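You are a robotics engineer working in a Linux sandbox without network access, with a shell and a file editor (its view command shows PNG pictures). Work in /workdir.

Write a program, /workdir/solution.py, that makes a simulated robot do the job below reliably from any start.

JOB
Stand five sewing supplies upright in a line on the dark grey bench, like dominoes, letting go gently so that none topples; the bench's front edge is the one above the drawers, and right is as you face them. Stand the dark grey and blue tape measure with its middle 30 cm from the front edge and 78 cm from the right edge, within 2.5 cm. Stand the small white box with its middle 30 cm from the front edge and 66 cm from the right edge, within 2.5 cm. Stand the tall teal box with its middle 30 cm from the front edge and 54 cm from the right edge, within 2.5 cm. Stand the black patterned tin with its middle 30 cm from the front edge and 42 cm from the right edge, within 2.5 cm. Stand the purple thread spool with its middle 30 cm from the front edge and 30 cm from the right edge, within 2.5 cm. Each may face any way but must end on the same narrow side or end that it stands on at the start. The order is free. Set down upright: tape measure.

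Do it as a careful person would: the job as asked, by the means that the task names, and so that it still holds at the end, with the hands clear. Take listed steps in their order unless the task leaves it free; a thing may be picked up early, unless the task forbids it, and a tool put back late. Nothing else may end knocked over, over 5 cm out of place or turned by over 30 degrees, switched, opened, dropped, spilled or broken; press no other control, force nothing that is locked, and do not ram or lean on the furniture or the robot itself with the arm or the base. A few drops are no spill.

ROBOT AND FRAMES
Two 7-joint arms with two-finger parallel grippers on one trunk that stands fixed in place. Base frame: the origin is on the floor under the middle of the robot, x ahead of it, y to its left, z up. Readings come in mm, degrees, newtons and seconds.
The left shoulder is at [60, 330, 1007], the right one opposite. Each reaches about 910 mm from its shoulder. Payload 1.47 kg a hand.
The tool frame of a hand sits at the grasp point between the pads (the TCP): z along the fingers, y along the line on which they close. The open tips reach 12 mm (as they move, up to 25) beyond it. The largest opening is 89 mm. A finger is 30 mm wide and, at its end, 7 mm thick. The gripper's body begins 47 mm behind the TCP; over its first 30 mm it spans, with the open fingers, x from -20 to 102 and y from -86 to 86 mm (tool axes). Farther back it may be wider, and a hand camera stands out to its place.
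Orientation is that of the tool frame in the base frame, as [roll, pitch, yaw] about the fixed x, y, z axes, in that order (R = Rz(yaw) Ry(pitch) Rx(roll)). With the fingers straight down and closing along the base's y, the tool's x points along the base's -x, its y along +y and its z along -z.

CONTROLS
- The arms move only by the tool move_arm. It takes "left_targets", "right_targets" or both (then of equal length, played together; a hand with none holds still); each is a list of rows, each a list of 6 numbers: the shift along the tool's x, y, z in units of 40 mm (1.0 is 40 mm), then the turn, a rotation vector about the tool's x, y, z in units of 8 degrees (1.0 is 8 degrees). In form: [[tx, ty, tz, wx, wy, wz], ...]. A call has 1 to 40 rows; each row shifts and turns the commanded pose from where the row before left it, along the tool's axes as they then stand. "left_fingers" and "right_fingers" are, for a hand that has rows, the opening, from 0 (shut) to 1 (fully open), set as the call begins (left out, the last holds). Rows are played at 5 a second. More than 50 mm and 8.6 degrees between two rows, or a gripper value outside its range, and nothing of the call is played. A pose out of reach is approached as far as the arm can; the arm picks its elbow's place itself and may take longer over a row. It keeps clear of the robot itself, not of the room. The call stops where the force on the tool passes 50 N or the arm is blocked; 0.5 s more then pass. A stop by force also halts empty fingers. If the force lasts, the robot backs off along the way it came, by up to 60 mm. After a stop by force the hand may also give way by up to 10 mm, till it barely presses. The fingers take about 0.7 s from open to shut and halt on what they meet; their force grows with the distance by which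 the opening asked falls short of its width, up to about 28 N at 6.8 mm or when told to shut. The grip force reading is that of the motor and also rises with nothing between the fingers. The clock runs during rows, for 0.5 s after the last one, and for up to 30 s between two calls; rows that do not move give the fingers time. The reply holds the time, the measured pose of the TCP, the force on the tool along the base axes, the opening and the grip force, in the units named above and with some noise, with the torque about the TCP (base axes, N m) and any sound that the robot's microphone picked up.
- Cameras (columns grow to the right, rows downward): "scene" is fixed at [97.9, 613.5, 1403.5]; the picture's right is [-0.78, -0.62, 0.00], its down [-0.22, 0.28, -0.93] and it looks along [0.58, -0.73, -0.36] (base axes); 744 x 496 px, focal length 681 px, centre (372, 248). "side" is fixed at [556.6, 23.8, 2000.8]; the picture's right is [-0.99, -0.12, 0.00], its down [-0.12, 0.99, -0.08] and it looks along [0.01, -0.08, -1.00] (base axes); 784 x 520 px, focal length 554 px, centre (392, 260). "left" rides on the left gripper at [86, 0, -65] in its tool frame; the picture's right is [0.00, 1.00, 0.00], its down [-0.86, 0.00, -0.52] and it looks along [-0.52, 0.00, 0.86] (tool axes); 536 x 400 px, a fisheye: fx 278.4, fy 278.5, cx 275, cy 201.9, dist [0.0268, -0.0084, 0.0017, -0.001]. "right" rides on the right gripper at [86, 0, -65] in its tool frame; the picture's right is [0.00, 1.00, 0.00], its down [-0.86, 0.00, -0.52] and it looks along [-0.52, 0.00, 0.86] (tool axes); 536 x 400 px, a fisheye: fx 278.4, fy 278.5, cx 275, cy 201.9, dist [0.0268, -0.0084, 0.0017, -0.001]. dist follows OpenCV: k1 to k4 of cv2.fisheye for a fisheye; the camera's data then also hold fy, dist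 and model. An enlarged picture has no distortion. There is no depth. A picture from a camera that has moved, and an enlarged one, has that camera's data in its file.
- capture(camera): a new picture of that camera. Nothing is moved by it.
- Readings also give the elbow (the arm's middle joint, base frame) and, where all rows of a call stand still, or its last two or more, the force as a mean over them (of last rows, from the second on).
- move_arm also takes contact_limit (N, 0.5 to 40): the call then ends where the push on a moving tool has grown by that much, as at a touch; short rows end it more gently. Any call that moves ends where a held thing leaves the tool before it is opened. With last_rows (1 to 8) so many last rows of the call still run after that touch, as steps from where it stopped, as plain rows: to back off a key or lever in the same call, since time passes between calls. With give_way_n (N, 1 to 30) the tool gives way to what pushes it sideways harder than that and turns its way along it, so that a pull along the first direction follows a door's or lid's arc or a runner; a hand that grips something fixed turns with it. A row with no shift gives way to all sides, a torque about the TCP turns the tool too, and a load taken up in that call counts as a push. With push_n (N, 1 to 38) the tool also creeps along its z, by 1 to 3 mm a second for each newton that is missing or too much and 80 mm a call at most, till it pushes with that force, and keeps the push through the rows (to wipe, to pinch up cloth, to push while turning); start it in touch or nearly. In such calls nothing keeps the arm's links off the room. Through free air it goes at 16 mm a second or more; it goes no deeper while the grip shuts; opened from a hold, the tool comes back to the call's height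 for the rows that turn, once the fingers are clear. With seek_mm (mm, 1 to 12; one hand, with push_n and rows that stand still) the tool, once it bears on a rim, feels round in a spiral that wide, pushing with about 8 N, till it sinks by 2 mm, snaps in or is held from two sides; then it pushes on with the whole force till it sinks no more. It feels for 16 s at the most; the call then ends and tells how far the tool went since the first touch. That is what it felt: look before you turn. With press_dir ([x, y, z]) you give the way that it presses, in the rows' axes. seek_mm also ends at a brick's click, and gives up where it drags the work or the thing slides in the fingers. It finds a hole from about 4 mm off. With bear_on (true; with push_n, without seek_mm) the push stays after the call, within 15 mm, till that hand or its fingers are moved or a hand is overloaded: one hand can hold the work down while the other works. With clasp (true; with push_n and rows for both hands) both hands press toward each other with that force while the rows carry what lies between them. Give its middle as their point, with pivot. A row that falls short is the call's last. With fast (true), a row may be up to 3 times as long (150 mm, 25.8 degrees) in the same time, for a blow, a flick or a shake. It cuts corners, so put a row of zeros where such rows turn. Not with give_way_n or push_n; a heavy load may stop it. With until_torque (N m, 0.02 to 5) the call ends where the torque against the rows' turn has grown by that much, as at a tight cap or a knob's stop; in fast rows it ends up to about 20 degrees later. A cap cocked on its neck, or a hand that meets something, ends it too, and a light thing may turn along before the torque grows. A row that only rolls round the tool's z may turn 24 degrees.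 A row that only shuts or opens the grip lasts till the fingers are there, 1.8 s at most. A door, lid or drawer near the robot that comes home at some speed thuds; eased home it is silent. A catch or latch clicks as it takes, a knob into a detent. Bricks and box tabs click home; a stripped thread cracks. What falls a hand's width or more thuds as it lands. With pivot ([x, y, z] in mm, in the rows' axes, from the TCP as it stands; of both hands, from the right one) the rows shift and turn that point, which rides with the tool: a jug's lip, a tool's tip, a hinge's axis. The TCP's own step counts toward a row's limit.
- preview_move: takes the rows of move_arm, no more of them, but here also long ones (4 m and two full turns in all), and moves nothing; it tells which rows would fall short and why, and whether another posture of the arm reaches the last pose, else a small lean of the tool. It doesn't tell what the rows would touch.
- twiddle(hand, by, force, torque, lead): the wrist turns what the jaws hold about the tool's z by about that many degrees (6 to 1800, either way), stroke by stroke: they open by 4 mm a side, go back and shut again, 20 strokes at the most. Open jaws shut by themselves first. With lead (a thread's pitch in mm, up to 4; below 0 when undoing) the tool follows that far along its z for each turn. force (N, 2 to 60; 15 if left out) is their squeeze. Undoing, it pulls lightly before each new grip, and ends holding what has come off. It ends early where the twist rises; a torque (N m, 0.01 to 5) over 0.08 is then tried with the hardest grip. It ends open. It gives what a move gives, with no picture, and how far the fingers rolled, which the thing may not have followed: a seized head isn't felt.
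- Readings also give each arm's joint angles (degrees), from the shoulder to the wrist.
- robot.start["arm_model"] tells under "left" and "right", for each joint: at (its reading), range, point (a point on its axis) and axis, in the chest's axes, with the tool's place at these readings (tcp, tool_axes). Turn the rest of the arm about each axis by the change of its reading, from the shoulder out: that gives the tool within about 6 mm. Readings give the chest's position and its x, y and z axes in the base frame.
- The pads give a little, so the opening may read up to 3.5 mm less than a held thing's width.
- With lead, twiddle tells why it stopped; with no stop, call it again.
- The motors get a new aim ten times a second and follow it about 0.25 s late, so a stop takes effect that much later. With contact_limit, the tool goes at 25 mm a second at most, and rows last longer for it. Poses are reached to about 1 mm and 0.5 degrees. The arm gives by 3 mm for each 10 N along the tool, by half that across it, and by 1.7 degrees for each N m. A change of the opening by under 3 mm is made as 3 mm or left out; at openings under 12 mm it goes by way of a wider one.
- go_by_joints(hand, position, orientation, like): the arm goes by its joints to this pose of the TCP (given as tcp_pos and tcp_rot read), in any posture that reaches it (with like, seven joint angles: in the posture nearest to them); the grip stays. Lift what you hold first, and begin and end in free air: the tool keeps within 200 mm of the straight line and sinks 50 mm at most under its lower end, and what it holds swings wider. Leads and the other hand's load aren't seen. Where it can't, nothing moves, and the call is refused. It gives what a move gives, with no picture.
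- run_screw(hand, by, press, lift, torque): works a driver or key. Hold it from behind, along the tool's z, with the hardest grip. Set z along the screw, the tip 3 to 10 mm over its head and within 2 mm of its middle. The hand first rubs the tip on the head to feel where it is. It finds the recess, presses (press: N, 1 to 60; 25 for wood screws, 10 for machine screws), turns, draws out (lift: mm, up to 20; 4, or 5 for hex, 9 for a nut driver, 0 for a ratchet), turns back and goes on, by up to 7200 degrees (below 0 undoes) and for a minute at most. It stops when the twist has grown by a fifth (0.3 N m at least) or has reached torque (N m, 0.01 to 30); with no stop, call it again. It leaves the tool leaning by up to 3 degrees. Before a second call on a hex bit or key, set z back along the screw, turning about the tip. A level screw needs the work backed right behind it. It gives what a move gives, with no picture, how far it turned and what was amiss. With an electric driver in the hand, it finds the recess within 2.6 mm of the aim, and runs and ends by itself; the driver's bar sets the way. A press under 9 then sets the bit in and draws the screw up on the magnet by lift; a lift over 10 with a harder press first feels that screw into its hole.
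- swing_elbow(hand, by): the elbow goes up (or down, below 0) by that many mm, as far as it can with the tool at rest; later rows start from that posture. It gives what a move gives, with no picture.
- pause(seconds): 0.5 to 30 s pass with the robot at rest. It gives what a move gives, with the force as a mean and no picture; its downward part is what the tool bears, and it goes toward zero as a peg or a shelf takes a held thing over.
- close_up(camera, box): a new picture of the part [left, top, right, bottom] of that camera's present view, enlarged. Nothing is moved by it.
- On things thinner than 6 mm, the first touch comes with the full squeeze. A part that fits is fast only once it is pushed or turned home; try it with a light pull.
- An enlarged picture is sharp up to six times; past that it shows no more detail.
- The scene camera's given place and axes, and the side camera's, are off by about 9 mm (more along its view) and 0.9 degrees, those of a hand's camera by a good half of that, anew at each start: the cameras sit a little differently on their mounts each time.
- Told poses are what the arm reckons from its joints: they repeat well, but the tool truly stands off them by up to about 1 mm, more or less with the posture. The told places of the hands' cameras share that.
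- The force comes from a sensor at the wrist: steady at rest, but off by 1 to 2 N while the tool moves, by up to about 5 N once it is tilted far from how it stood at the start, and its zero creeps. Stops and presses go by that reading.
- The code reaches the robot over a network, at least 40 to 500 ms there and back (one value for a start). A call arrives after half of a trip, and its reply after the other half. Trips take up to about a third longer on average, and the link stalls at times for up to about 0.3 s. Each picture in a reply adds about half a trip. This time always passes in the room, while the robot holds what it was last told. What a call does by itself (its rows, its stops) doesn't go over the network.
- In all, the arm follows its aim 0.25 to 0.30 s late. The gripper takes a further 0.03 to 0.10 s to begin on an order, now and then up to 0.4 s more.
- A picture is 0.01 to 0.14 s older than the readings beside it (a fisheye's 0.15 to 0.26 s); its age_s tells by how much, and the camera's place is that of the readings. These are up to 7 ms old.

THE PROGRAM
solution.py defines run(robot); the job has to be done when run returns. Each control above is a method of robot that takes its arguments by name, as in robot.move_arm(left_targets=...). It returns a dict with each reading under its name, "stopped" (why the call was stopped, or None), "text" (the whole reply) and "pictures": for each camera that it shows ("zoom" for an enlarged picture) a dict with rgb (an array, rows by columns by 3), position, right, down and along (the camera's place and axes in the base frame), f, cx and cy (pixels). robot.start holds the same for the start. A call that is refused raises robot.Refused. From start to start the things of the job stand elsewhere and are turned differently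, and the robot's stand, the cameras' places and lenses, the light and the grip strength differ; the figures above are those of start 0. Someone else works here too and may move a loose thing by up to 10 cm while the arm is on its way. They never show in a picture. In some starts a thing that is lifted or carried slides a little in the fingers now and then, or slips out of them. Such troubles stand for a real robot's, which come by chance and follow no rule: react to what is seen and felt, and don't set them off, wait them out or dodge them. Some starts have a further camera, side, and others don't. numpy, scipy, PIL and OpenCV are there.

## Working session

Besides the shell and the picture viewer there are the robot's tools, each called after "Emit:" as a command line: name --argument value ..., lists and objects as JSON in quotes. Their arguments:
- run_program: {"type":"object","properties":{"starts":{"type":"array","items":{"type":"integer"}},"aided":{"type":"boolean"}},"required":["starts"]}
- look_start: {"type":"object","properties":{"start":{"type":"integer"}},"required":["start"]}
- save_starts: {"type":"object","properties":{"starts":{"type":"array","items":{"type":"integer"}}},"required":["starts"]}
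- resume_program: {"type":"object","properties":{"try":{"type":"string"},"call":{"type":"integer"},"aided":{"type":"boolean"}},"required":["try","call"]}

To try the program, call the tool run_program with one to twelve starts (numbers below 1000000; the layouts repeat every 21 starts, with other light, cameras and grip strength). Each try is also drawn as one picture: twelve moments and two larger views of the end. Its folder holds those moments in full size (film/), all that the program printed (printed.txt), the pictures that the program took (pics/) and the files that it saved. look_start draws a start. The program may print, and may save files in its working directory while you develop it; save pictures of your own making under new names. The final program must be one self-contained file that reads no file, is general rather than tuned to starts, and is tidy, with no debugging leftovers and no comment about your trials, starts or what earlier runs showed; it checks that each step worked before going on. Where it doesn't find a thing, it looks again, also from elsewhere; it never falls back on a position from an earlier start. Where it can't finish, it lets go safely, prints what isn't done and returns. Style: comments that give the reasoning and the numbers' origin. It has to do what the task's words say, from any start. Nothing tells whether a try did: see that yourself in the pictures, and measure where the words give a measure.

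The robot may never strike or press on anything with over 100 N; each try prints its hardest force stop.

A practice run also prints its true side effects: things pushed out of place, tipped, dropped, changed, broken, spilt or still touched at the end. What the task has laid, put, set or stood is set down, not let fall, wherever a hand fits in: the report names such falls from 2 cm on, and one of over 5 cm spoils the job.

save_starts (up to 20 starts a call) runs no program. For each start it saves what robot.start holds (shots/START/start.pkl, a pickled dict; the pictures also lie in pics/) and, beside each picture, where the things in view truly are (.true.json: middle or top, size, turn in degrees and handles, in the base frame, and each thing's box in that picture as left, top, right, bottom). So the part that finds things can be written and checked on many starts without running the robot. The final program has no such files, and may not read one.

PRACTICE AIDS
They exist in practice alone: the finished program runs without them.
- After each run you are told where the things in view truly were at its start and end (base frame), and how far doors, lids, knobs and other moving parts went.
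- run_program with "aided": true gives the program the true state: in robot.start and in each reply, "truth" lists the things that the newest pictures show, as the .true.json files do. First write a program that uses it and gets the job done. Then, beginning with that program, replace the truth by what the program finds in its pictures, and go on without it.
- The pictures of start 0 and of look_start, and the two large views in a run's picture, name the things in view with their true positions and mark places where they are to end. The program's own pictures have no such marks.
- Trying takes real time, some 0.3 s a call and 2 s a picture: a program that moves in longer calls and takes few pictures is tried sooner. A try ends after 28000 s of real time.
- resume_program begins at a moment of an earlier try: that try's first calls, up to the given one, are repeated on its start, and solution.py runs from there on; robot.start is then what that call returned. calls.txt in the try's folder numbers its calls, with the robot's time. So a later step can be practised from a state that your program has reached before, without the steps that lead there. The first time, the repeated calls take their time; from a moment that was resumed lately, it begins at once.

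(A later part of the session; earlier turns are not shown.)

```bash
cd /workdir && sed -n 420,860p solution.py
```

```text
}

# What lies round a part may be of these colours too; any edge then counts.
SHARED_COLOURS = ("dark", "pale", "lit")

# How far each camera's told place and axes may be off (mm, degrees), by the
# data sheet; the picture's right, its down and along the view.
FIXED_MOUNT_SPREAD = np.array([6, 6, 10, 0.7, 0.7, 0.7])
HAND_MOUNT_SPREAD = 0.55 * FIXED_MOUNT_SPREAD


def placed(model, local):
    """Points given about a thing's foot or the bench's corner, in the base frame."""
    return local @ yaw_axes(model.yaw).T + [model.x, model.y, model.z]


def model_edges(model, view):
    """(colour, points, way on, way in) of the model's outlines, about its origin."""
    eye = (view.eye - [model.x, model.y, model.z]) @ yaw_axes(model.yaw)
    if isinstance(model, Bench):
        # An edge is the top's outline only to a camera that is over the top.
        for axis, length in ((0, 1000), (1, 550)):
            if eye[axis] > 10:
                inward, onward = np.eye(3)[axis], np.eye(3)[1 - axis]
                points = np.arange(15, length, 12)[:, None] * onward
                yield "bench", points, onward, inward
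        return
    for colour, corners, side in PARTS[model.name]:
        if side == 0 or side * eye[1] > -8:
            points, onward = outline(corners, eye, 48 if np.ptp(corners) > 80 else 24)
            inward = corners.mean(axis=0) - points
            # Seen edge on, the case hides the inner half of a disc.
            shown = (side * inward[:, 1] <= 0) | (side * eye[1] > 20)
            yield colour, points[shown], onward[shown], inward[shown]


@dataclass
class Edges:
    """Points of one outline in one view, and the picture's edges found for them."""
    view: View
    local: np.ndarray
    normals: np.ndarray
    found: np.ndarray
    strength: np.ndarray
    mm_per_pixel: np.ndarray
    share_seen: float


def find_edges(model, view, others, reach):
    """Search up to reach mm across each outline for the part's edge."""
    for colour, local, onward, inward in model_edges(model, view):
        points = placed(model, local)
        pixels, on, inner = view.project(np.stack(
            [points, placed(model, local + onward), placed(model, local + 0.02 * inward)]))
        seen = view.sees(points, others)
        if seen.sum() < 4:
            continue
        along = unit(on - pixels)[seen]
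        normals = along[:, ::-1] * [1, -1]
        normals *= np.sign(np.sum(normals * (pixels - inner)[seen], axis=1, keepdims=True))
        scale = np.linalg.norm(points[seen] - view.eye, axis=1) / view.picture["f"]
        span = np.maximum(reach / scale, 1.5)
        steps = np.arange(-int(span.max()) - 3, int(span.max()) + 4)
        line = pixels[seen, None] + steps[:, None] * normals[:, None]
        # Three lines side by side even out the grain.
        tone = sample(view.tone, line + np.array([-2, 0, 2])[:, None, None, None] * along[:, None])
        tone = tone.mean(axis=0)
        if colour != "dark":
            # A blurred edge is steepest in its middle only on a plain scale.
            tone = np.exp(tone)
        change = np.linalg.norm(tone[:, 3:-1] - tone[:, 1:-3], axis=2)
        share = sample(view.colour[colour], line)
        inside, outside = np.maximum(share[:, :-4], share[:, 1:-3]), share[:, 4:]
        gate = inside if colour in SHARED_COLOURS else inside * (1 - outside)
        # 0.3 is a plain edge; the bench's mottling stays under 0.06.
        strength = ramp(change, 0.05, 0.3) * gate
        offsets = steps[2:-2]
        merit = (strength * (1 + 0.1 * np.minimum(change, 2))
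                 * np.maximum(1 - 0.5 * (offsets / span[:, None]) ** 2, 0)
                 * (np.abs(offsets) <= span[:, None] + 0.5))
        rows, best = np.arange(len(merit)), np.clip(merit.argmax(axis=1), 1, len(offsets) - 2)
        before, at, after = (change[rows, best + k] for k in (-1, 0, 1))
        peak = np.clip((after - before) / np.maximum(2 * (2 * at - before - after), 1e-3), -1, 1)
        found = pixels[seen] + (offsets[best] + peak)[:, None] * normals
        yield Edges(view, local[seen], normals, found, strength[rows, best], scale, seen.mean())


def fit(models, views, reaches, obstacles=(), free_level=False, free_mounts=(), hold=False):
    """Move the models till their outlines lie on the pictures' edges.

    Each round searches less far. On request the height of the bench, which
    all models share, and the mounts of some cameras are fitted as well, or,
    with hold, the mounts alone.
    """
    models, cameras = list(models), list(free_mounts)
    level = 3 * len(models)
    for reach in reaches:
        # A weak pull to the present pose settles what no edge tells.
        hessian = np.diag(np.r_[np.full(level, 1e6 if hold else 0.02),
                                0.002 if free_level else 1e6, np.zeros(6 * len(cameras))])
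        gradient = np.zeros(len(hessian))
        for k, camera in enumerate(cameras):
            slots = level + 1 + 6 * k + np.arange(6)
            stiffness = (HAND_MOUNT_SPREAD if camera in HANDS else FIXED_MOUNT_SPREAD) ** -2.0
            hessian[slots, slots] += stiffness
            gradient[slots] += stiffness * views[0].mounts[camera]
        for (k, model), view in itertools.product(enumerate(models), views):
            others = [other for other in (*models, *obstacles) if isinstance(other, Thing)
                      and (isinstance(model, Bench) or other.name != model.name)]
            for edges in find_edges(model, view, others, reach):
                points = placed(model, edges.local)
                spin = np.cross(UP, points - [model.x, model.y, model.z]) * np.radians(1)
                pixels = list(view.project(np.stack(
                    [points, points + [1, 0, 0], points + [0, 1, 0], points + spin, points + UP])))
                slots = [3 * k, 3 * k + 1, 3 * k + 2, level]
                if view.camera in cameras:
                    pixels += [view.project(points, view.mounts[view.camera] + step)
                               for step in np.eye(6)]
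                    slots += list(level + 1 + 6 * cameras.index(view.camera) + np.arange(6))
                misses = np.sum((np.array(pixels) - edges.found) * edges.normals, axis=2)
                miss, slopes = misses[0], misses[1:] - misses[0]
                # Misses far beyond this round's reach are other edges. Points
                # of one outline share their errors, so each counts a fifth.
                tolerance = np.maximum(0.4 * reach / edges.mm_per_pixel, 0.8)
                weights = 0.2 * edges.strength / (1 + (miss / tolerance) ** 2)
                hessian[np.ix_(slots, slots)] += (slopes * weights) @ slopes.T
                gradient[slots] += slopes @ (weights * miss)
        step = -np.linalg.solve(hessian, gradient)
        models = [replace(model, x=model.x + dx, y=model.y + dy, yaw=model.yaw + turn,
                          z=model.z + step[level])
                  for model, (dx, dy, turn) in zip(models, step[:level].reshape(-1, 3))]
        for k, camera in enumerate(cameras):
            views[0].mounts[camera] = views[0].mounts[camera] + step[level + 1 + 6 * k:][:6]
    return models


def support(model, views, others):
    """The share of the model's outline that lies on edges, and how many outlines show."""
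    total = amount = 0.0
    for view in views:
        for edges in find_edges(model, view, others, 1.5):
            # A view from afar, in which the thing is small, tells less.
            weight = edges.share_seen * min(1.2 / np.mean(edges.mm_per_pixel), 1.0)
            total += weight * np.mean(np.minimum(2 * edges.strength, 1))
            amount += weight
    return total / max(amount, 1e-6), amount


# ------------------------------------------------------------------ searching

# Supplies are looked for within these bounds of u and v, on maps of 2 mm cells.
SEARCH_AREA = np.array([[-20.0, -20.0], [520.0, 960.0]])
CELL = 2.0


def map_points(bench, area, height, cell=CELL):
    """The points (u, v, xyz) of a level map over a part of the bench."""
    u, v = (np.arange(low, high, cell) for low, high in area.T)
    return bench.point(u[:, None], v[None, :], height)


def peaks(scores, count, radius):
    """The cells of the highest scores, at least radius cells apart."""
    scores, cells = scores.copy(), []
    while len(cells) < count and scores.max() > 0:
        row, column = np.unravel_index(scores.argmax(), scores.shape)
        cells.append((row, column))
        cv2.circle(scores, (int(column), int(row)), int(radius), 0, -1)
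    return cells


def colour_guesses(name, views, bench, area):
    """Rough poses at which patches of the thing's colour and size gather.

    On a map at the thing's middle height, it lies at the same place from
    every camera, and flat things and far ones do not.
    """
    # A patch's area in square mm runs from a partly hidden face to a slanting view.
    colour, least, most = {TEAL: ("teal", 1500, 60000), WHITE: ("white", 800, 16000),
                           SPOOL: ("spool", 250, 4000), TAPE: ("blue", 40, 5000)}[name]
    points = map_points(bench, area, SIZE[name][2] * 0.6)
    votes = np.zeros(points.shape[:2], np.float32)
    for view in views:
        pixels, seen = view.project(points), view.sees(points)
        patch = ((sample(view.colour[colour], pixels) > 0.5) & seen).astype(np.uint8)
        _, labels, stats, _ = cv2.connectedComponentsWithStats(patch)
        sizes = stats[:, cv2.CC_STAT_AREA] * CELL**2
        votes += patch * ((sizes > least) & (sizes < most))[labels]
        if name == SPOOL:
            votes += 2 * sample(view.colour["purple"], pixels) * seen
    votes = cv2.GaussianBlur(votes, (0, 0), SIZE[name][0] / 4 / CELL)
    cells = [cell for cell in peaks(votes, 3, 60 / CELL) if votes[cell] > 0.1 * votes.max()]
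    yaws = [0] if name == SPOOL else range(0, 180, 30)
    return [Thing(name, *points[cell][:2], bench.z, bench.yaw + yaw)
            for cell in cells for yaw in yaws]


def tin_guesses(views, bench, area, others):
    """Rough poses at which edges form the rim of the tin's top.

    The tin has the bench's colour. But on a map at its top's height, that rim
    lies at the same place from every camera. Edges are summed by their doubled
    angle, so that light-to-dark and dark-to-light count alike and noise cancels.
    """
    length, thickness, height = SIZE[TIN]
    points = map_points(bench, area + [[-80], [80]], height - 4)
    rims = np.zeros(points.shape[:2], np.complex64)
    for view in views:
        light = sample(view.tone.mean(axis=2), view.project(points))
        slope = cv2.Sobel(light, -1, 0, 1) / 4 + 1j * cv2.Sobel(light, -1, 1, 0) / 4
        seen = cv2.erode(view.sees(points, others).astype(np.uint8), np.ones((5, 5)))
        rims += seen * ramp(np.abs(slope), 0.03, 0.2) * np.exp(2j * np.angle(slope))
    offsets = CELL * grid(range(-45, 46), range(-45, 46), [0]).reshape(91, 91, 3)
    yaws, scores = np.arange(0, 180, 5), []
    for yaw in yaws:
        over = np.abs(offsets @ yaw_axes(yaw))[..., :2] - [length / 2 - 3, thickness / 2 - 3]
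        # The ends are short, but they alone fix its place lengthwise.
        rim = np.exp(-(over.max(axis=2) / 4) ** 2) * np.where(over[..., 0] > over[..., 1], 1.5, -1)
        aligned = (rims * np.exp(-2j * np.radians(yaw))).real.astype(np.float32)
        scores.append(cv2.filter2D(aligned, -1, rim, borderType=cv2.BORDER_CONSTANT))
    margin = int(80 / CELL)
    scores, points = np.array(scores)[:, margin:-margin, margin:-margin], points[margin:, margin:]
    return [Thing(TIN, *points[cell][:2], bench.z, bench.yaw + yaws[scores[:, *cell].argmax()])
            for cell in peaks(scores.max(axis=0), 6, 14 / CELL)]


def search(name, views, bench, others, area, last=None):
    """The pose that the pictures bear out best, in the area or at the last; or None."""
    guesses = (tin_guesses(views, bench, area, others) if name == TIN
               else colour_guesses(name, views, bench, area))
    best, best_merit = None, 0.0
    for guess in guesses + ([last] if last else []):
        # Only the guesses by colour are rough enough to need a wide search.
        reaches = (7, 5, 3) if name == TIN or guess is last else (24, 18, 12, 8, 5, 3)
        thing, = fit([guess], best_views(guess, views, others), reaches, others)
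        share, amount = support(thing, views, others)
        merit = (share - 0.35) * np.sqrt(amount)
        if merit > best_merit and not overlaps(thing, others):
            best, best_merit = thing, merit
    return best and fit([best], views, (4, 3, 2, 2), others)[0]


def best_views(thing, views, others, count=4):
    """The few views that show the most of the thing from nearest."""
    points = placed(thing, grid([-0.5, 0, 0.5], [-0.5, 0.5], [0.1, 1]) * thing.size)
    worth = [view.sees(points, others).mean() * view.picture["f"]
             / np.linalg.norm(view.eye - thing.centre) for view in views]
    return [views[k] for k in np.argsort(worth)[::-1][:count] if worth[k] > 0]


def overlaps(thing, others):
    """Whether the thing would stand well inside one of the others."""
    spine = placed(thing, grid([-0.3, 0, 0.3], [0], [0.3]) * thing.size)
    return any(other.distance(spine).min() < 0 for other in others)


def find_teal_box(views):
    """The teal box with the height of its foot, before the bench is known.

    It stands where, in all the space before the robot, most views show teal.
    """
    steps = [np.arange(low, high, 20) for low, high in ((100, 1200), (-1000, 1000), (700, 1300))]
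    points = np.stack(np.meshgrid(*steps, indexing="ij"), axis=-1).astype(float)
    votes = sum(view.sees(points) * (sample(view.colour["teal"], view.project(points)) - 0.4)
                for view in views)
    centre = points.reshape(-1, 3)[gaussian_filter(votes, 1.3).argmax()]
    near = [view for view in views if view.camera in HANDS]
    boxes = [fit([Thing(TEAL, *centre[:2], centre[2] - SIZE[TEAL][2] / 2, yaw)], near,
                 (45, 35, 25, 18, 12, 8, 6, 5), free_level=True)[0] for yaw in range(0, 180, 30)]
    return max(boxes, key=lambda box: support(box, near, [])[0])


def find_bench(views, box):
    """The bench round the box: where the bench's grey ends in front and to the right.

    The front edge is the one that the robot stands before, at the drawers.
    """
    cell, area = 6.0, np.array([[-560.0, -1000.0], [400.0, 400.0]])
    points = map_points(Bench(box.x, box.y, box.z, 0), np.array([[-1100, -1100], [1100, 1100]]),
                        0, cell)
    grey, looks = np.zeros((2, *points.shape[:2]), np.float32)
    for view in views:
        seen = view.sees(points, [box])
        grey += seen * (sample(view.colour["bench"], view.project(points)) - 0.5)
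        looks += seen
    grey /= looks + 0.5

    def step(strips):
        """The strongest rise over 48 mm to either side, and its index."""
        rise = np.convolve(strips, np.r_[np.ones(8), -np.ones(8)], "valid")
        return rise.max(), rise.argmax() + 7.5

    best, best_score = None, -np.inf
    for yaw in np.arange(-80, 80.1, 1.0):
        frame = Bench(box.x, box.y, box.z, yaw)
        cells = (map_points(frame, area, 0, cell) - points[0, 0])[..., 1::-1] / cell
        turned = sample(grey, cells)
        box_row, box_column = (-area[0] / cell).astype(int)
        front, row = step(turned[:box_row + 4, box_column - 70:].sum(axis=1))
        right, column = step(turned[int(row) + 2:int(row) + 70, :box_column - 10].sum(axis=0))
        bench = Bench(*frame.point(*(area[0] + cell * np.array([row, column]))), yaw)
        if front + right > best_score and bench.local(np.zeros(3))[0] < 0:
            best, best_score = bench, front + right
    return best


# ------------------------------------------------------------------ planning
# Plans are ranked by a cost in points. One point is 50 mm of carrying; a gap of
# 10 mm to a neighbour costs 14, and carrying a thing over others 70 or more.

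# The arm is straight at 649 mm from shoulder to wrist; near that it is slow
# and inexact. Under 230 mm it folds onto itself.
MAX_STRETCH, EASY_STRETCH, MIN_STRETCH = 641.0, 620.0, 230.0
# The last joint turns 175 degrees either way from the arm's own direction.
MAX_TWIST = 150.0
# At this height of the TCP the whole hand passes 20 mm over the tallest thing,
# wherever someone may have put that meanwhile.
TRAVEL_HEIGHT = TALLEST + 50.0
# Things are carried this low wherever there is a lane, so that one that slips
# out lands on its foot.
CARRY_HEIGHT = 10.0
# Least and comfortable gap to anything that is not to be touched.
MIN_GAP, EASY_GAP = 3.0, 16.0
# Left of and behind this part of the bench (u, v) lie other people's tools.
WORK_AREA = np.array([[50.0, 50.0], [370.0, 850.0]])


@dataclass
class Errand:
    """A thing, where it is to go, and a cost that ranks it among other errands."""
    name: str
    target: np.ndarray
    cost: float
    aside: bool = False


@dataclass
class Visit:
    """A way down to a thing's place and, backward, up from it."""
    cost: float
    high: np.ndarray
    low: np.ndarray
    pose: np.ndarray
    opening: float


@dataclass
class Move:
    """One thing's whole trip, from its pick to its place."""
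    cost: float
    name: str
    hand: str
    pick: Visit
    place: Visit
    aside: bool
    carry: list = None


def untwisted(hand, point, heading):
    """The heading, counted the short way round from the arm's direction."""
    direction = bearing(np.asarray(point)[:3] - SHOULDER[hand])
    return direction + wrap(heading - direction)


def reach_cost(hand, poses):
    """How hard the worst of the poses is on the arm; inf if out of reach."""
    span = stretch(hand, poses)
    twist = np.abs(poses[:, 3] - bearing(poses[:, :3] - SHOULDER[hand])).max()
    if span.max() > MAX_STRETCH or span.min() < MIN_STRETCH or twist > MAX_TWIST:
        return np.inf
    return (0.4 * max(span.max() - EASY_STRETCH, 0) + 0.1 * max(330 - span.min(), 0)
            + 0.3 * max(twist - 100, 0))


def within_reach(hand, pose):
    """The pose, drawn level toward the shoulder till it is easily reached."""
    inward = unit((SHOULDER[hand] - pose[:3]) * [1, 1, 0])
    poses = pose + np.arange(0, 600, 10)[:, None] * np.r_[inward, 0, 0]
    return poses[np.argmin(np.maximum(stretch(hand, poses), EASY_STRETCH))]


def gap_cost(gap):
    return np.inf if gap < MIN_GAP else 0.4 * max(EASY_GAP - gap, 0) ** 2


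def least_gap(centres, radii, things):
    return min([(thing.distance(centres) - radii).min() for thing in things], default=np.inf)


@lru_cache(maxsize=None)
def grips(name, lean):
    """Ways to hold a thing, as (cost, TCP's shift toward the hand, its height).

    The first is as deep as bench and palm allow. It is over the middle, where
    the weight does not turn the thing in the pads, unless a shift gains much
    depth. The others are higher, for when neighbours crowd the fingers.
    """
    thing = Thing(name, 0.0, 0.0, 0.0, 0.0)
    length, thickness, top = SIZE[name]
    balls = hand_balls(thickness)
    is_palm = balls[:, 2] < -45
    deepest = []
    for shift in np.arange(0, length / 4, 5):
        for height in np.arange(top / 2, top + 10):
            pose = np.array([-shift, 0, height, 0, lean])
            centres = pose[:3] + balls[:, :3] @ tool_axes(pose).T
            # The tips keep 5 mm from the bench and the palm 7 mm from the thing.
            # With the TCP 22 mm under the top, the pads lie on it in full.
            if ((centres[:, 2] - balls[:, 3]).min() >= 5
                    and least_gap(centres[is_palm], balls[is_palm, 3], [thing]) >= 7):
                deepest.append((max(22 - (top - height), 0) + 0.5 * shift, shift, height))
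                break
    cost, shift, height = min(deepest)
    higher = [(cost + 20, shift, height + 12)] if top - height >= 16 else []
    return [(cost, shift, height), *higher, (cost + 50, shift, top + 3)]


def best_visit(hand, thing, lean, grip, others, slacks):
    """The best way down to a thing, with the hand headed along its length.

    The hand may come in along its fingers or more steeply, and the fingers
    may stand off the thing by any of the slacks.
    """
    _, shift, height = grip
    ahead = yaw_axes(thing.yaw)[:, 0]
    pose = np.r_[thing.foot - shift * ahead + height * UP,
                 untwisted(hand, thing.foot, thing.yaw), lean]
    best = None
    if np.isinf(reach_cost(hand, pose[None])):
        return best
    for slant in (1.0, 0.5, 0.0):
        way_up = UP - ahead * np.tan(np.radians(slant * lean))
        # At the low hover the finger tips, 30 mm under the TCP, are 10 mm over it.
        low, high = (pose + np.r_[way_up * (level - height), 0, 0]
                     for level in (thing.size[2] + 40, TRAVEL_HEIGHT))
        high = within_reach(hand, high)
        poses = interpolate([high, low, pose], 15, 10)
        for slack in slacks:
            cost = reach_cost(hand, poses) + 2 * (1 - slant) + 3 * (slacks[0] - slack)
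            if cost >= (best.cost if best else np.inf):
                break
```

```bash
cd /workdir && sed -n 860,1230p solution.py
```

```text
                break
            opening = min(thing.size[1] + 2 * slack, FULL_OPENING)
            cost += gap_cost(least_gap(*arm_balls(hand, poses, opening), others))
            if cost < (best.cost if best else np.inf):
                best = Visit(cost, high, low, pose, opening)
    return best


def way_out(hand, pose, thing):
    """Back along the fingers, which sweeps nothing between or beside them, then up."""
    fingers = tool_axes(pose)[:, 2]
    rise = max(thing.z + thing.size[2] + 40 - pose[2], 0)
    low = pose + np.r_[fingers * rise / fingers[2], 0, 0]
    return [low, within_reach(hand, np.r_[low[:2], max(low[2], thing.z + TRAVEL_HEIGHT), low[3:]])]


def sole(name, shift, height, poses):
    """Points (pose, point, xyz) on the foot of a thing that the hand holds."""
    length, thickness, _ = SIZE[name]
    points = grid(np.linspace(-length / 2, length / 2, 2 + length // 15) + shift,
                  np.linspace(-thickness / 2, thickness / 2, 2 + thickness // 15), [-height])
    if name == SPOOL:
        points[:, :2] = unit(points[:, :2]) * length / 2
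    return np.array([pose[:3] + points @ yaw_axes(pose[3]).T for pose in poses])


def plan_carry(move, grip, bench, others):
    """The cost and the waypoints of the best way to carry the thing.

    Straight ways are tried first, then ways round the others by a waypoint
    or two. Only where no lane is free does the thing go over them.
    """
    start, end = move.pick.pose, move.place.pose
    thickness = SIZE[move.name][1]

    def way_cost(way, limit):
        length = np.linalg.norm(np.diff(np.array(way)[:, :3], axis=0), axis=1).sum()
        poses = interpolate(way, 15, 8)
        cost = 0.02 * length + reach_cost(move.hand, poses)
        if cost < limit:
            gap = least_gap(sole(move.name, *grip[1:], poses), 0.0, others)
            if cost + gap_cost(gap) < limit:
                gap = min(gap, least_gap(*arm_balls(move.hand, poses, thickness), others))
            cost += gap_cost(gap)
        return cost

    ends_cost = way_cost([start, start], np.inf), way_cost([end, end], np.inf)
    if np.isinf(max(ends_cost)):
        return np.inf, None
    least = max(ends_cost) + 0.02 * np.linalg.norm((end - start)[:3])
    random = np.random.default_rng(0)
    best = (np.inf, None)
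    for lift in CARRY_HEIGHT + np.array([0, *sorted({thing.size[2] for thing in others})]):
        risk = 0.0 if lift == CARRY_HEIGHT else 60 + 0.3 * lift
        first, last = (pose + np.r_[UP * lift, 0, 0] for pose in (start, end))
        for attempt in range(120 if lift == CARRY_HEIGHT else 15):
            if best[0] < least + risk + 3:
                return best
            vias = []
            for share in np.sort(random.uniform(0, 1, min(attempt, 1 + attempt % 2))):
                via = first + share * (last - first)
                spot = bench.local(via[:3])
                spot[:2] = np.clip(spot[:2] + random.normal(0, 30 + attempt, 2), *WORK_AREA)
                via[:3] = bench.point(*spot)
                via[3] = random.choice([first[3], via[3], last[3]])
                vias.append(via)
            way = [start, first, *vias, last, end]
            cost = risk + way_cost(way, best[0] - risk)
            if cost < best[0]:
                best = (cost, way)
    return best


def rough_moves(errand, bench, things, skew):
    """(move, grip) for each hand, lean and grip that picks and places it.

    With a skew, the hand is headed that much off the thing's length and the
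    shutting pads turn it. The fingers then open fully, to pass its flanks.
    """
    name, thing = errand.name, things[errand.name]
    others = [other for other in things.values() if other.name != name]
    in_the_way, slacks = ([*others, thing], [FULL_OPENING]) if skew else (others, [12, 8, 5, 3])
    pick_turns = grid(range(0, 360, 20 if name == SPOOL else 180), {skew, -skew}).sum(axis=1)
    moves = []
    for hand, lean in itertools.product(HANDS, range(0, 56, 5)):
        for grip in grips(name, lean):
            # Lengths are to run across the line, as those of dominoes do.
            place = None
            for turn in (0, -10, 10, -20, 20, -35, 35, -60, 60, -90, 90):
                if place and place.cost <= 0.5 * abs(turn):
                    break
                visit = best_visit(hand, Thing(name, *errand.target, bench.yaw + turn), lean,
                                   grip, others, [7, 4])
                if visit and (not place or visit.cost + 0.5 * abs(turn) < place.cost):
                    place = replace(visit, cost=visit.cost + 0.5 * abs(turn))
            if not place:
                continue
            for turn in pick_turns:
                pick = best_visit(hand, replace(thing, yaw=thing.yaw + turn), lean, grip,
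                                  in_the_way, slacks)
                if pick:
                    # Near a lean of 25 the hand's camera looks straight down.
                    cost = (errand.cost + grip[0] + pick.cost + place.cost + 0.3 * abs(lean - 25)
                            + 0.03 * abs(pick.pose[3] - place.pose[3]))
                    moves.append((Move(cost, name, hand, pick, place, errand.aside), grip))
    return moves


def to_places(names, bench):
    """Errands to the line. Low things go first, so that tall ones don't crowd the hand."""
    return [Errand(name, bench.goal(name), 0.15 * SIZE[name][2]) for name in names]


def to_aside(names, bench, things):
    """Errands that take these things, or their neighbours, to free ground before the line."""
    spots = bench.point(*grid([70, 130], range(100, 850, 50)).T)
    errands = []
    for thing in things.values():
        nearest = min([np.linalg.norm(thing.foot - things[name].foot) for name in names],
                      default=np.inf)
        # Beyond 200 mm a thing is clear of a hand that grips another.
        if nearest < 200:
            # The best spots are near, yet leave the hand 110 mm of room, and
            # more round the things that are stuck. A step of under 60 mm frees none.
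            room = np.min([other.distance(spots) - 60 * (other.name in names)
                           for other in things.values() if other is not thing], axis=0)
            ways = np.linalg.norm(spots - thing.foot, axis=1)
            merit = np.minimum(room, 110) - 0.1 * ways - 100 * (ways < 60)
            errands += [Errand(thing.name, spot, 0.5 * nearest, aside=True)
                        for spot in spots[np.argsort(-merit)[:3]]]
    return errands


def plan_move(errands, bench, things, skew, is_possible):
    """The best of all moves for the errands, or None.

    Carrying only adds to a move's cost, so it is planned for the most
    promising ones alone. is_possible has the last word on each.
    """
    rough = [entry for errand in errands for entry in rough_moves(errand, bench, things, skew)]
    rough.sort(key=lambda entry: entry[0].cost)
    ready, tries = [], {}
    for move, grip in rough + [(None, None)]:
        ready.sort(key=lambda done: done.cost)
        # No carry costs much under 8, so no later move can beat such a one.
        while ready and (move is None or ready[0].cost <= move.cost + 8):
            best = ready.pop(0)
            if is_possible(best):
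                return best
            tries[best.name, best.hand] -= 1
        if move is None or tries.get((move.name, move.hand), 0) >= 4:
            continue
        tries[move.name, move.hand] = tries.get((move.name, move.hand), 0) + 1
        others = [thing for thing in things.values() if thing.name != move.name]
        cost, way = plan_carry(move, grip, bench, others)
        if way:
            ready.append(replace(move, cost=move.cost + cost, carry=way))
    return None


# -------------------------------------------------------------------- motion

# Joint angles with the elbow up and nothing twisted.
EASY_POSTURE = [0, -25, 0, 100, 0, 75, 0]


class Trouble(Exception):
    """The job cannot be finished."""


def rows_between(poses, start_axes=None):
    """move_arm's rows from each pose to the next."""
    axes = tool_axes(poses)
    if start_axes is not None:
        axes[0] = start_axes
    shifts = np.einsum("nij,ni->nj", axes[:-1], np.diff(poses[:, :3], axis=0))
    turns = Rotation.from_matrix(axes[:-1].transpose(0, 2, 1) @ axes[1:]).as_rotvec(degrees=True)
    return np.hstack([shifts / 40, turns / 8]).tolist()


def eased(poses, step, turn):
    """Finely spaced poses, thinned to a pace that starts and ends softly."""
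    change = np.diff(poses, axis=0)
    effort = np.maximum(np.linalg.norm(change[:, :3], axis=1) / step,
                        np.linalg.norm(change[:, 3:], axis=1) / turn)
    done = np.r_[0, np.cumsum(effort)]
    # A half cosine is at most pi / 2 times as fast as its mean.
    count = max(int(np.ceil(done[-1] * np.pi / 2)), 1)
    marks = done[-1] * (1 - np.cos(np.linspace(0, np.pi, count + 1))) / 2
    return np.column_stack([np.interp(marks, done, column) for column in poses.T])


class Arms:
    """Both arms, with the poses they were last told and their newest readings."""

    def __init__(self, robot):
        self.robot = robot
        self.readings = robot.start
        self.pose, self.told_axes = {}, {}
        for hand in HANDS:
            self.adopt_reading(hand)

    def read(self, hand, what):
        return np.array(self.readings[f"{hand}_{what}"], float)

    def adopt_reading(self, hand):
        """Take the measured pose as the told one, as the robot does at a stop."""
        tcp, axes = self.read(hand, "tcp_pos"), measured_axes(self.readings, hand)
        # The last joint tells which way round the hand has turned from the
        # arm's direction. The left arm's joints mirror the right one's.
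        twist = self.read(hand, "joint angles")[6] * (1 if hand == "left" else -1)
        roughly = bearing(tcp - SHOULDER[hand]) + twist
        heading = roughly + wrap(bearing(axes[:, 1]) + 90 - roughly)
        lean = np.degrees(np.arctan2(axes[2, 0], -axes[2, 2]))
        self.pose[hand] = np.r_[tcp, heading, lean]
        self.told_axes[hand] = axes

    def play(self, hand, poses, opening=None, **limits):
        """Run through the poses, one a row. False if the robot stopped short."""
        for first in range(0, len(poses) - 1, 40):
            part = poses[first:first + 41]
            call = {f"{hand}_targets": rows_between(part, self.told_axes[hand]), **limits}
            if opening is not None:
                call[f"{hand}_fingers"] = float(np.clip(opening / FULL_OPENING, 0, 1))
            try:
                self.readings = self.robot.move_arm(**call)
            except self.robot.Refused:
                return False
            self.pose[hand], self.told_axes[hand] = part[-1], tool_axes(part[-1])
            if self.readings["stopped"] or "out of reach" in self.readings["text"]:
                self.adopt_reading(hand)
                return False
        return True

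    def follow(self, hand, way, step, turn=7.5, opening=None, **limits):
        """Go through the waypoints at an even pace of step mm a row."""
        return self.play(hand, interpolate([self.pose[hand], *way], step, turn), opening, **limits)

    def glide(self, hand, way, step, turn):
        """Go through the waypoints with a soft start and end."""
        return self.play(hand, eased(interpolate([self.pose[hand], *way], 2, 1), step, turn))

    def set_fingers(self, hand, opening):
        """Open or shut with the arm at rest; 0.8 s cover the fingers' stroke."""
        self.follow(hand, [self.pose[hand]] * 4, 1, opening=opening)

    def settle(self, hand):
        """Stand still for a row, and go on from the measured pose.

        A hand's picture is up to 0.26 s older than the readings beside it,
        and each stop by force shifts the told pose by about a millimetre.
        """
        self.follow(hand, [self.pose[hand]], 1)
        self.adopt_reading(hand)

    def can_follow(self, hand, way):
        """Whether the robot itself finds all of the way in reach."""
        for spacing in itertools.count(40, 20):
            poses = interpolate([self.pose[hand], *way], spacing, spacing / 3)
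            if len(poses) <= 41:
                break
        try:
            reply = self.robot.preview_move(
                **{f"{hand}_targets": rows_between(poses, self.told_axes[hand])})
        except self.robot.Refused:
            return False
        return "fall short" not in reply["text"]

    def airway(self, hand, goal):
        """Waypoints to a pose high over the bench, bent inward where out of reach."""
        start = self.pose[hand]
        way = []
        for pose in interpolate([start, goal], 120, 45)[1:-1]:
            # Keeping 400 mm from the shoulder keeps the hand off the robot.
            out = (pose[:3] - SHOULDER[hand]) * [1, 1, 0]
            push = unit(out) * max(400 - np.linalg.norm(out), 0)
            way.append(within_reach(hand, pose + np.r_[push, 0, 0]))
        return way + [goal]

    def travel(self, hand, goal, opening=None):
        """Move through the free air over the things, well under a row's 50 mm."""
        return self.follow(hand, self.airway(hand, goal), 35, opening=opening)

    def is_wound(self, hand):
        """Work near a shoulder winds its first joint toward its stop at 175 degrees."""
        return abs(self.read(hand, "joint angles")[0]) > 110

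    def retire(self, hand, goal):
        """Go to a pose high up. True if the hand is there.

        An arm that was wound up, or gets stuck, then goes by its joints into
        an easy posture. That way may sag by 50 mm, so the hand rises first.
        """
        was_wound = self.is_wound(hand)
        if self.travel(hand, goal) and not was_wound:
            return True
        pose = self.pose[hand]
        self.follow(hand, [within_reach(hand, np.r_[pose[:2], goal[2], pose[3:]])], 35)
        if self.pose[hand][2] > goal[2] - 50:
            orientation = Rotation.from_matrix(tool_axes(goal)).as_euler("xyz", degrees=True)
            with contextlib.suppress(self.robot.Refused):
                self.readings = self.robot.go_by_joints(
                    hand=hand, position=goal[:3].tolist(), orientation=orientation.tolist(),
                    like=EASY_POSTURE)
                self.adopt_reading(hand)
                self.settle(hand)
        return self.travel(hand, goal)


# ------------------------------------------------------- keeping track by eye

# The share of an outline that lies on edges is about 0.9 for a right pose and
# 0.2 for a wrong one.
SURE, LIKELY = 0.75, 0.55
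# Under this much of an outline tells nothing, and a new place needs more.
LEAST_SEEN, WELL_SEEN = 0.35, 0.6
# The plainest things are searched first, as they may hide the others.
SEARCH_ORDER = (TEAL, WHITE, SPOOL, TAPE, TIN)
# Far and partial views place a thing within this offset.
ROUGH_TOLERANCE = 10.0


def from_hands(views):
    return [view for view in views if view.camera in HANDS]


class Knowledge:
    """What the pictures have told of the bench, the supplies and the cameras."""

    def __init__(self, robot):
        self.mounts = {camera: np.zeros(6) for camera in (*HANDS, *robot.start["pictures"])}
        self.fixed_cameras = [camera for camera in self.mounts if camera not in HANDS]
        self.bench, self.grey_points = None, None
        self.things = {}
        self.lost = set(SIZE)
        # Things that were missed once although they had not moved.
        self.hard_to_see = set()

    def view(self, camera, reply, readings):
        return View(camera, reply["pictures"][camera], readings, self.mounts, self.grey_points)

    def others(self, name):
        return [thing for thing in self.things.values()
                if thing.name != name and thing.name not in self.lost]

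    def take_grey(self, bench, area, views):
        """Judge colours against this part of the bench from now on."""
        self.grey_points = map_points(bench, np.array(area), 0, 15).reshape(-1, 3)
        for view in views:
            view.balance(self.grey_points)

    def sketch_bench(self, views):
        """Place the bench roughly, starting from the teal box. True if that worked."""
        box = find_teal_box(views)
        if support(box, from_hands(views), [])[0] < 0.45:
            return False
        self.take_grey(Bench(box.x, box.y, box.z, 0), [[-200, -200], [200, 200]], views)
        self.things[TEAL], self.bench = box, find_bench(views, box)
        return self.bench is not None

    def measure_all(self, views):
        """Place the bench and the supplies exactly. True if the bench is certain.

        The same outlines, seen from several sides, also tell the bench's
        height and how the hands' cameras truly sit.
        """
        box, near = self.things[TEAL], from_hands(views)
        middle = self.bench.local(box.foot)[1]
        self.take_grey(self.bench, [[20, middle - 450], [420, middle + 350]], views)
        self.bench, box = fit([find_bench(near, box) or self.bench, box], near,
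                              (15, 10, 7, 5, 4, 3, 2), free_level=True, free_mounts=HANDS)
```

```bash
cd /workdir && sed -n 1230,1562p solution.py; cat src/dev_tail.py
```

```text
                              (15, 10, 7, 5, 4, 3, 2), free_level=True, free_mounts=HANDS)
        self.things, self.lost = {TEAL: box}, set(SIZE)
        self.search_lost(near)
        self.bench, *things = fit([self.bench, *self.things.values()], near, (3, 2, 2, 1.5),
                                  free_level=True, free_mounts=HANDS)
        self.things = {thing.name: thing for thing in things}
        self.take_grey(self.bench, [[20, 100], [420, 900]], views)
        return support(self.bench, near, things)[0] > SURE - 0.05

    def align_fixed_cameras(self, views):
        """Fit their mounts to the known things; drop a camera that still disagrees.

        A degree is 25 mm at their distance, and they may be off by two. That
        may match wrong edges, so the fit sets out from several turns.
        """
        things = self.others(None)
        plain = [thing for thing in things if thing.name in SEARCH_ORDER[:3]]
        for camera in list(self.fixed_cameras):
            own, results = [view for view in views if view.camera == camera], []
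            for turn in np.vstack([np.zeros(3), 1.2 * np.eye(3), -1.2 * np.eye(3)]):
                self.mounts[camera] = np.r_[0, 0, 0, turn]
                fit(plain, own, (30, 20, 12, 8), things, free_mounts=[camera], hold=True)
                fit([self.bench, *things], own, (6, 4, 3, 3), free_mounts=[camera], hold=True)
                results.append((self.shares(own) or [0.0], self.mounts[camera]))
            shares, self.mounts[camera] = max(results, key=lambda result: np.mean(result[0]))
            if np.mean(shares) < SURE + 0.1:
                self.fixed_cameras.remove(camera)

    def shares(self, views):
        """How well the views bear out each thing that they should show."""
        results = [support(thing, views, self.others(thing.name)) for thing in self.others(None)]
        return [share for share, amount in results if amount >= LEAST_SEEN]

    def is_clear(self, view):
        """Whether most of the things that the view should show are there."""
        return np.median(self.shares([view]) or [0.0]) >= LIKELY

    def search_lost(self, views, radius=None):
        """Search for the lost things, all over or within radius of where they were."""
        for name in (name for name in SEARCH_ORDER if name in self.lost):
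            area, last = SEARCH_AREA, self.things.get(name)
            if radius:
                area = self.bench.local(last.foot)[:2] + np.array([[-radius], [radius]])
            found = search(name, views, self.bench, self.others(name), area, last)
            if found is None:
                continue
            share, amount = support(found, views, self.others(name))
            stayed = last is not None and last.offset(found) < 2 * ROUGH_TOLERANCE
            if (share >= LIKELY and amount >= LEAST_SEEN if stayed or not radius
                    else share >= SURE and amount >= WELL_SEEN):
                self.things[name] = found
                self.lost.remove(name)

    def check(self, views, focus=None, tolerance=ROUGH_TOLERANCE):
        """Compare new views with what is known. True if nothing has changed.

        A thing that is not plainly where it was is searched for. The thing in
        focus has to show, and within the tolerance; others may be hidden.
        """
        views = [view for view in views if view.camera in HANDS or self.is_clear(view)]
        before, doubted = dict(self.things), set()
        for thing in self.others(None):
            others = self.others(thing.name)
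            # A hand's camera is nearer and better known than the fixed ones.
            well_seen = support(thing, from_hands(views), others)[1] >= WELL_SEEN
            best = from_hands(views) if well_seen else views
            fitted, = fit([thing], best, (6, 4, 3, 2, 2), others)
            share, amount = support(fitted, best, others)
            if amount >= LEAST_SEEN and share >= SURE:
                self.things[thing.name] = fitted
            elif amount >= LEAST_SEEN or thing.name == focus:
                doubted.add(thing.name)
        self.lost |= doubted
        # Things are moved by 100 mm at most.
        self.search_lost(views, radius=130)
        self.lost -= self.hard_to_see - {focus}
        unchanged = [name for name, thing in before.items() if thing.offset(self.things[name])
                     <= (tolerance if name == focus else ROUGH_TOLERANCE)]
        self.things.update({name: before[name] for name in unchanged})
        return len(unchanged) == len(before) and not self.lost

    def misses(self):
        """How far each thing stands from its place in the line."""
        return {name: np.linalg.norm((thing.foot - self.bench.goal(name))[:2])
                for name, thing in self.things.items()}


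# ------------------------------------------------------------------- the job

# A thing counts as placed within this distance. That leaves more than half of
# the 25 mm allowed for errors in measuring it and the bench's edges.
PLACED = 10.0

# Both hands see the whole bench from here, at the height at which they start.
OVERVIEW = {"left": np.array([500.0, 300, 1290, 0, 40]),
            "right": np.array([500.0, -300, 1290, 0, 40])}
# An idle hand waits here, out of the other's way.
PARKED = {"left": np.array([430.0, 550, 1250, 0, 25]),
          "right": np.array([430.0, -550, 1250, 0, 25])}

# Rounds of near views, as (u, v, heading against u) for each hand. They cover
# the front and right edges and the ground before the line from several sides.
TOURS = (
    {"right": [(130, 150, -60), (150, 330, 75), (230, 470, 0)],
     "left": [(200, 560, 0), (150, 820, -75), (130, 760, 55)]},
    {"right": [(90, 120, 30), (260, 250, -20), (70, 420, -15)],
     "left": [(70, 620, 15), (270, 680, -40), (120, 880, -20)]},
)
TOUR_HEIGHT, TOUR_LEAN = 255.0, 30.0


class Job:
    def __init__(self, robot):
        self.robot = robot
        self.arms = Arms(robot)
        self.known = Knowledge(robot)
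        self.failed_picks = []
        self.set_aside = set()

    # ---- looking

    def look(self, *cameras):
        return [self.known.view(camera, self.robot.capture(camera=camera), self.arms.readings)
                for camera in cameras]

    def look_by(self, hand, with_fixed=False):
        self.arms.settle(hand)
        return self.look(hand, *(self.known.fixed_cameras if with_fixed else []))

    def park(self, hand):
        away = np.linalg.norm(self.arms.pose[hand] - PARKED[hand]) > 5
        if away and not self.arms.retire(hand, PARKED[hand]):
            raise Trouble(f"the {hand} hand cannot get out of the way")

    def overview(self, heading=0):
        views = []
        for hand in HANDS:
            self.arms.retire(hand, OVERVIEW[hand] + [0, 0, 0, heading, 0])
            views += self.look_by(hand)
        return views

    def tour(self, stations):
        """Near views from the stations, or from as close to them as the arms reach."""
        bench, views = self.known.bench, []
        for hand in HANDS:
            self.park(hand)
        for hand, spots in stations.items():
            for u, v, turn in spots:
                point = bench.point(u, v, TOUR_HEIGHT)
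                pose = within_reach(hand, np.r_[point, untwisted(hand, point, bench.yaw + turn),
                                                TOUR_LEAN])
                if self.arms.can_follow(hand, self.arms.airway(hand, pose)):
                    self.arms.travel(hand, pose)
                    views += self.look_by(hand)
            self.park(hand)
        return views + self.look(*self.known.fixed_cameras)

    def survey(self):
        """Find the bench and the supplies, with more views until that succeeds."""
        start, known = self.robot.start, self.known
        views = [known.view(camera, start, start) for camera in start["pictures"]]
        for heading in (0, -35, 35):
            views += self.overview(heading)
            if known.sketch_bench(views):
                break
        else:
            raise Trouble("the bench with the teal box was not found")
        for stations in TOURS:
            views += self.tour(stations)
            if known.measure_all(views):
                return known.align_fixed_cameras(views)
        raise Trouble("the bench's edges were not found")

    def find_lost(self):
        """Look all over the bench again, from other sides if need be."""
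        known, views = self.known, []
        last = [known.things[name] for name in known.lost & set(known.things)]
        for stations in TOURS:
            views += self.tour(stations)
            known.search_lost(views)
            if not known.lost:
                known.hard_to_see |= {thing.name for thing in last if thing.offset(
                    known.things[thing.name]) <= ROUGH_TOLERANCE}
                return
        raise Trouble(f"not seen standing anywhere: {', '.join(sorted(known.lost))}")

    # ---- choosing

    def prepare(self, move):
        """Clear the other hand away and ask the robot whether it can make the move."""
        if any(np.abs(move.pick.pose - pose).max() < 4.5 for pose in self.failed_picks):
            return False
        self.park(next(hand for hand in HANDS if hand != move.hand))
        return self.arms.can_follow(move.hand, [
            *self.arms.airway(move.hand, move.pick.high), move.pick.low, *move.carry,
            move.place.low, move.place.high])

    def choose(self, names):
        """The next move: a thing to its place or, where none can go, one aside.

        What was set aside waits for the others, as it had been in their way.
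        """
        bench, things = self.known.bench, self.known.things
        waiting = [name for name in names if name not in self.set_aside]
        for errands in (to_places(waiting, bench),
                        [errand for errand in to_aside(waiting, bench, things)
                         if errand.name not in self.set_aside],
                        to_places([name for name in names if name in self.set_aside], bench)):
            # A thing that stands crosswise and far off may only be reached askew.
            for skew in (0, 10, 20):
                if move := plan_move(errands, bench, things, skew, self.prepare):
                    return move
        raise Trouble("no safe way was found to move what is left")

    # ---- moving

    def pick(self, move):
        """Grip the thing, looking on the way down. False, with the hand up, if not.

        From above, a thing 2.5 mm off is worth a new plan; lower down, 6 mm
        still fit between the fingers. 5 N is just over the force's noise.
        """
        arms, hand, name, visit = self.arms, move.hand, move.name, move.pick
        if not arms.travel(hand, visit.high, visit.opening):
            self.failed_picks.append(visit.pose)
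            return False
        if not self.known.check(self.look_by(hand, with_fixed=True), name, 2.5):
            if self.known.lost:
                self.failed_picks.append(visit.pose)
            return False
        way_back = [visit.high]
        for pose in (visit.low, visit.pose):
            at_grip = pose is visit.pose
            if not (arms.follow(hand, [pose], 5, contact_limit=5)
                    and self.known.check(self.look_by(hand, with_fixed=at_grip), name, 6.0)):
                break
            if at_grip:
                arms.set_fingers(hand, 0)
                if self.holds(hand, name):
                    return True
                self.release(hand, visit.opening)
            else:
                way_back.insert(0, pose)
        self.failed_picks.append(visit.pose)
        self.withdraw(hand, way_back)
        if self.known.lost:
            self.known.check(self.look_by(hand, with_fixed=True))
        return False

    def holds(self, hand, name):
        """The opening reads up to 3.5 mm under the width of what is held."""
        return -6 < self.arms.read(hand, "width") - SIZE[name][1] < 4

    def release(self, hand, opening):
        """Open just enough to be free, and wait till the fingers have done so."""
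        for _ in range(3):
            self.arms.set_fingers(hand, opening)
            if self.arms.read(hand, "width") > opening - 3:
                return
        raise Trouble(f"the {hand} hand does not open")

    def withdraw(self, hand, way):
        if not self.arms.glide(hand, way, 18, 5):
            raise Trouble(f"the {hand} hand cannot get clear")

    def lower(self, hand, level):
        """Lower what the hand holds till the bench bears it.

        That is due at the level at which it was picked, or sooner if it has
        slid in the fingers. The force is off by up to 2 N in motion, so 3 N
        count as a touch, and an early touch has to be felt twice.
        """
        touched = np.inf
        for _ in range(8):
            pose = self.arms.pose[hand]
            self.arms.follow(hand, [np.r_[pose[:2], level - 5, pose[3:]]], 1, contact_limit=3)
            height = self.arms.pose[hand][2]
            if height < level + 3 or height > touched - 1.5:
                return
            touched = height

    def put(self, move):
        """Carry the gripped thing to its place, or as far as it stays in the hand.

        At 15 mm a row, 75 mm a second, one that slips out is too slow to topple.
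        The last look tells where it has really come to stand.
        """
        arms, hand, name = self.arms, move.hand, move.name
        arrived = (arms.glide(hand, move.carry[1:2], 6, 5) and self.holds(hand, name)
                   and arms.glide(hand, move.carry[2:-1], 15, 6))
        if arms.read(hand, "width") > SIZE[name][1] / 2:
            self.lower(hand, move.place.pose[2])
            self.release(hand, move.place.opening)
        pose = arms.pose[hand]
        thing, turn = self.known.things[name], pose[3] - move.pick.pose[3]
        foot = pose[:3] + yaw_axes(turn) @ (thing.foot - move.pick.pose[:3])
        self.known.things[name] = replace(thing, x=foot[0], y=foot[1], yaw=pose[3])
        self.withdraw(hand, [move.place.low, move.place.high] if arrived
                      else way_out(hand, pose, thing))
        self.known.check(self.look_by(hand, with_fixed=True), name, 0.0)

    def do(self):
        self.survey()
        known = self.known
        # Five moves are the least; the rest is for slips and changed plans.
        for _ in range(30):
            if known.lost:
                self.find_lost()
            names = [name for name, miss in known.misses().items() if miss > PLACED]
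            if names:
                for hand in filter(self.arms.is_wound, HANDS):
                    self.park(hand)
                move = self.choose(names)
                if self.pick(move):
                    self.put(move)
                    if move.aside:
                        self.set_aside.add(move.name)
            elif known.check(self.overview() + self.look(*known.fixed_cameras)):
                return
        raise Trouble("too many tries were needed")


def run(robot):
    job = Job(robot)
    try:
        job.do()
    except Trouble as trouble:
        misses = job.known.misses() if job.known.bench else {}
        left = [name for name in SIZE if name in job.known.lost or misses[name] > PLACED]
        print(f"Stopped, as {trouble}. Not in place: {', '.join(left) or 'none'}.")
    else:
        print("All five stand in line; off by (mm):",
              ", ".join(f"{name} {miss:.0f}" for name, miss in job.known.misses().items()))


# ======================= DEV ONLY
import builtins,pickle,time as _time,traceback
_f=open('out.txt','w'); _LOG=[]; _TAG=['start']
def _p(*a): builtins.print(*a,file=_f,flush=True)
def _th(K):
    return ' '.join(f"{n[:3]}({t.x:.0f},{t.y:.0f},{t.yaw:.0f})" for n,t in K.things.items())
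class _Proxy:
    def __init__(s,robot,noside):
        s._r=robot; s.Refused=robot.Refused; s.start=dict(robot.start); s.last=robot.start
        s.start['pictures']={c:p for c,p in robot.start['pictures'].items() if not(noside and c=='side')}
        for c,p in robot.start['pictures'].items(): s._rec(c,p)
    def _rec(s,c,p):
        _LOG.append(dict(tag=_TAG[0],camera=c,pic={k:v for k,v in p.items() if k!='rgb'},png=cv2.imencode('.png',p['rgb'])[1],readings={k:v for k,v in s.last.items() if k not in('pictures','text','truth')}))
    def capture(s,camera):
        r=s._r.capture(camera=camera); s._rec(camera,r['pictures'][camera]); return r
    def move_arm(s,**k):
        try: r=s.last=s._r.move_arm(**k)
        except s.Refused as e: _p('   REFUSED',e); raise
        h='left' if 'left_targets' in k else 'right'
        if r['stopped'] or 'out of reach' in r['text']:
            _p(f"   stop t={r['time']} {h} tcp={r[h+'_tcp_pos']} w={r[h+'_width']} F={r[h+'_force']} lim={k.get('contact_limit')}",(r['stopped'] or 'OUT OF REACH '+' '.join(l for l in r['text'].split('\n') if 'reach' in l))[:(40 if k.get('contact_limit')==3 else 300)])
        return r
    def go_by_joints(s,**k):
        h=k['hand']; a=s.last[h+'_joint angles']
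        try: r=s.last=s._r.go_by_joints(**k)
        except s.Refused as e: _p('   REFUSED by joints',e); raise
        _p('  UNWIND',h,a,'->',r[h+'_joint angles'],r['time'],r[h+'_tcp_pos'],r[h+'_tcp_rot']); return r
    def __getattr__(s,n): return getattr(s._r,n)
def _wrap(cls,name,before=None,after=None):
    f=getattr(cls,name)
    def g(self,*a,**k):
        t=_time.process_time(); c=before(self,*a,**k) if before else None
        r=f(self,*a,**k)
        if after: after(self,r,c,_time.process_time()-t,*a,**k)
        return r
    setattr(cls,name,g)
def _state(K): return dict(mounts={c:m.copy() for c,m in K.mounts.items()},bench=K.bench and tuple(map(float,(K.bench.x,K.bench.y,K.bench.z,K.bench.yaw))),things={n:(t.x,t.y,t.z,t.yaw) for n,t in K.things.items()},lost=set(K.lost),fixed=list(K.fixed_cameras))
def _chk0(K,views,focus=None,tolerance=None):
    for e in _LOG[-len(views):]: e['check']=dict(_state(K),focus=focus,tolerance=tolerance,n=len(views))
    return dict(K.things)
def _chk1(K,r,old,dt,views,focus=None,tolerance=None):
    ch=' '.join(f"{n[:3]} by {np.linalg.norm(old[n].foot-t.foot):.1f}mm {wrap(t.yaw-old[n].yaw,180):.0f}deg" for n,t in K.things.items() if t is not old[n])
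    su=' '.join(n[:3]+'%.2f/%.1f'%support(t,views,K.others(n)) for n,t in K.things.items())
    _p(f"  check#{len(_LOG)-len(views)} {focus} tol={tolerance} ok={r} {'CHANGED ' if ch and tolerance!=0 else ''}{ch} {'LOST '+str(K.lost) if K.lost else ''} [{su}] {dt:.1f}s")
_wrap(Knowledge,'check',_chk0,_chk1)
_wrap(Knowledge,'sketch_bench',None,lambda K,r,c,dt,v:_p('sketch',r,K.bench,_th(K),f'{dt:.1f}s'))
_wrap(Knowledge,'measure_all',None,lambda K,r,c,dt,v:_p('measure',r,_state(K)['bench'],'%.2f'%support(K.bench,from_hands(v),K.others(None))[0],_th(K),K.lost,' '.join('%.2f'%support(t,from_hands(v),K.others(n))[0] for n,t in K.things.items()),f'{dt:.1f}s'))
_wrap(Knowledge,'align_fixed_cameras',None,lambda K,r,c,dt,v:_p('fixed',K.fixed_cameras,{c:m.round(1).tolist() for c,m in K.mounts.items()}))
_wrap(Job,'tour',lambda J,s:_TAG.__setitem__(0,'survey'))
_wrap(Job,'overview',lambda J,*a:_TAG.__setitem__(0,'first' if J.known.lost else 'end'))
_wrap(Job,'find_lost',lambda J:_p('FIND_LOST',J.known.lost),lambda J,r,c,dt:_p('found',_th(J.known)))
_wrap(Job,'prepare',None,lambda J,r,c,dt,m:r or _p('  refused plan',m.name,m.hand,m.pick.pose.round(),m.place.pose.round()))
_wrap(Job,'choose',None,lambda J,m,c,dt,n:_p(f"{m.name} {m.hand} t={J.arms.readings['time']} pick {m.pick.pose.round()} place {m.place.pose.round()} cost {m.cost:.0f} vias {len(m.carry)-4} lift {m.carry[1][2]-m.carry[0][2]:.0f} {dt:.1f}s"))
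_wrap(Job,'pick',lambda J,m:_TAG.__setitem__(0,'pick:'+m.name),lambda J,r,c,dt,m:_p('  pick',r,'width',J.arms.read(m.hand,'width')))
_wrap(Job,'put',lambda J,m:_TAG.__setitem__(0,'away:'+m.name),lambda J,r,c,dt,m:_p('  put: miss %.1f'%J.known.misses()[m.name],_th(J.known)))
_run=run
def run(robot):
    noside=NOSIDE(robot)
    if noside: _p('NO SIDE CAMERA')
    try: _run(_Proxy(robot,noside))
    except Exception: _p(traceback.format_exc()); raise
    finally: pickle.dump(_LOG,open('log.pkl','wb'))
NOSIDE=lambda robot: int(abs(robot.start['left_tcp_pos'][0])*10)%2==0
```

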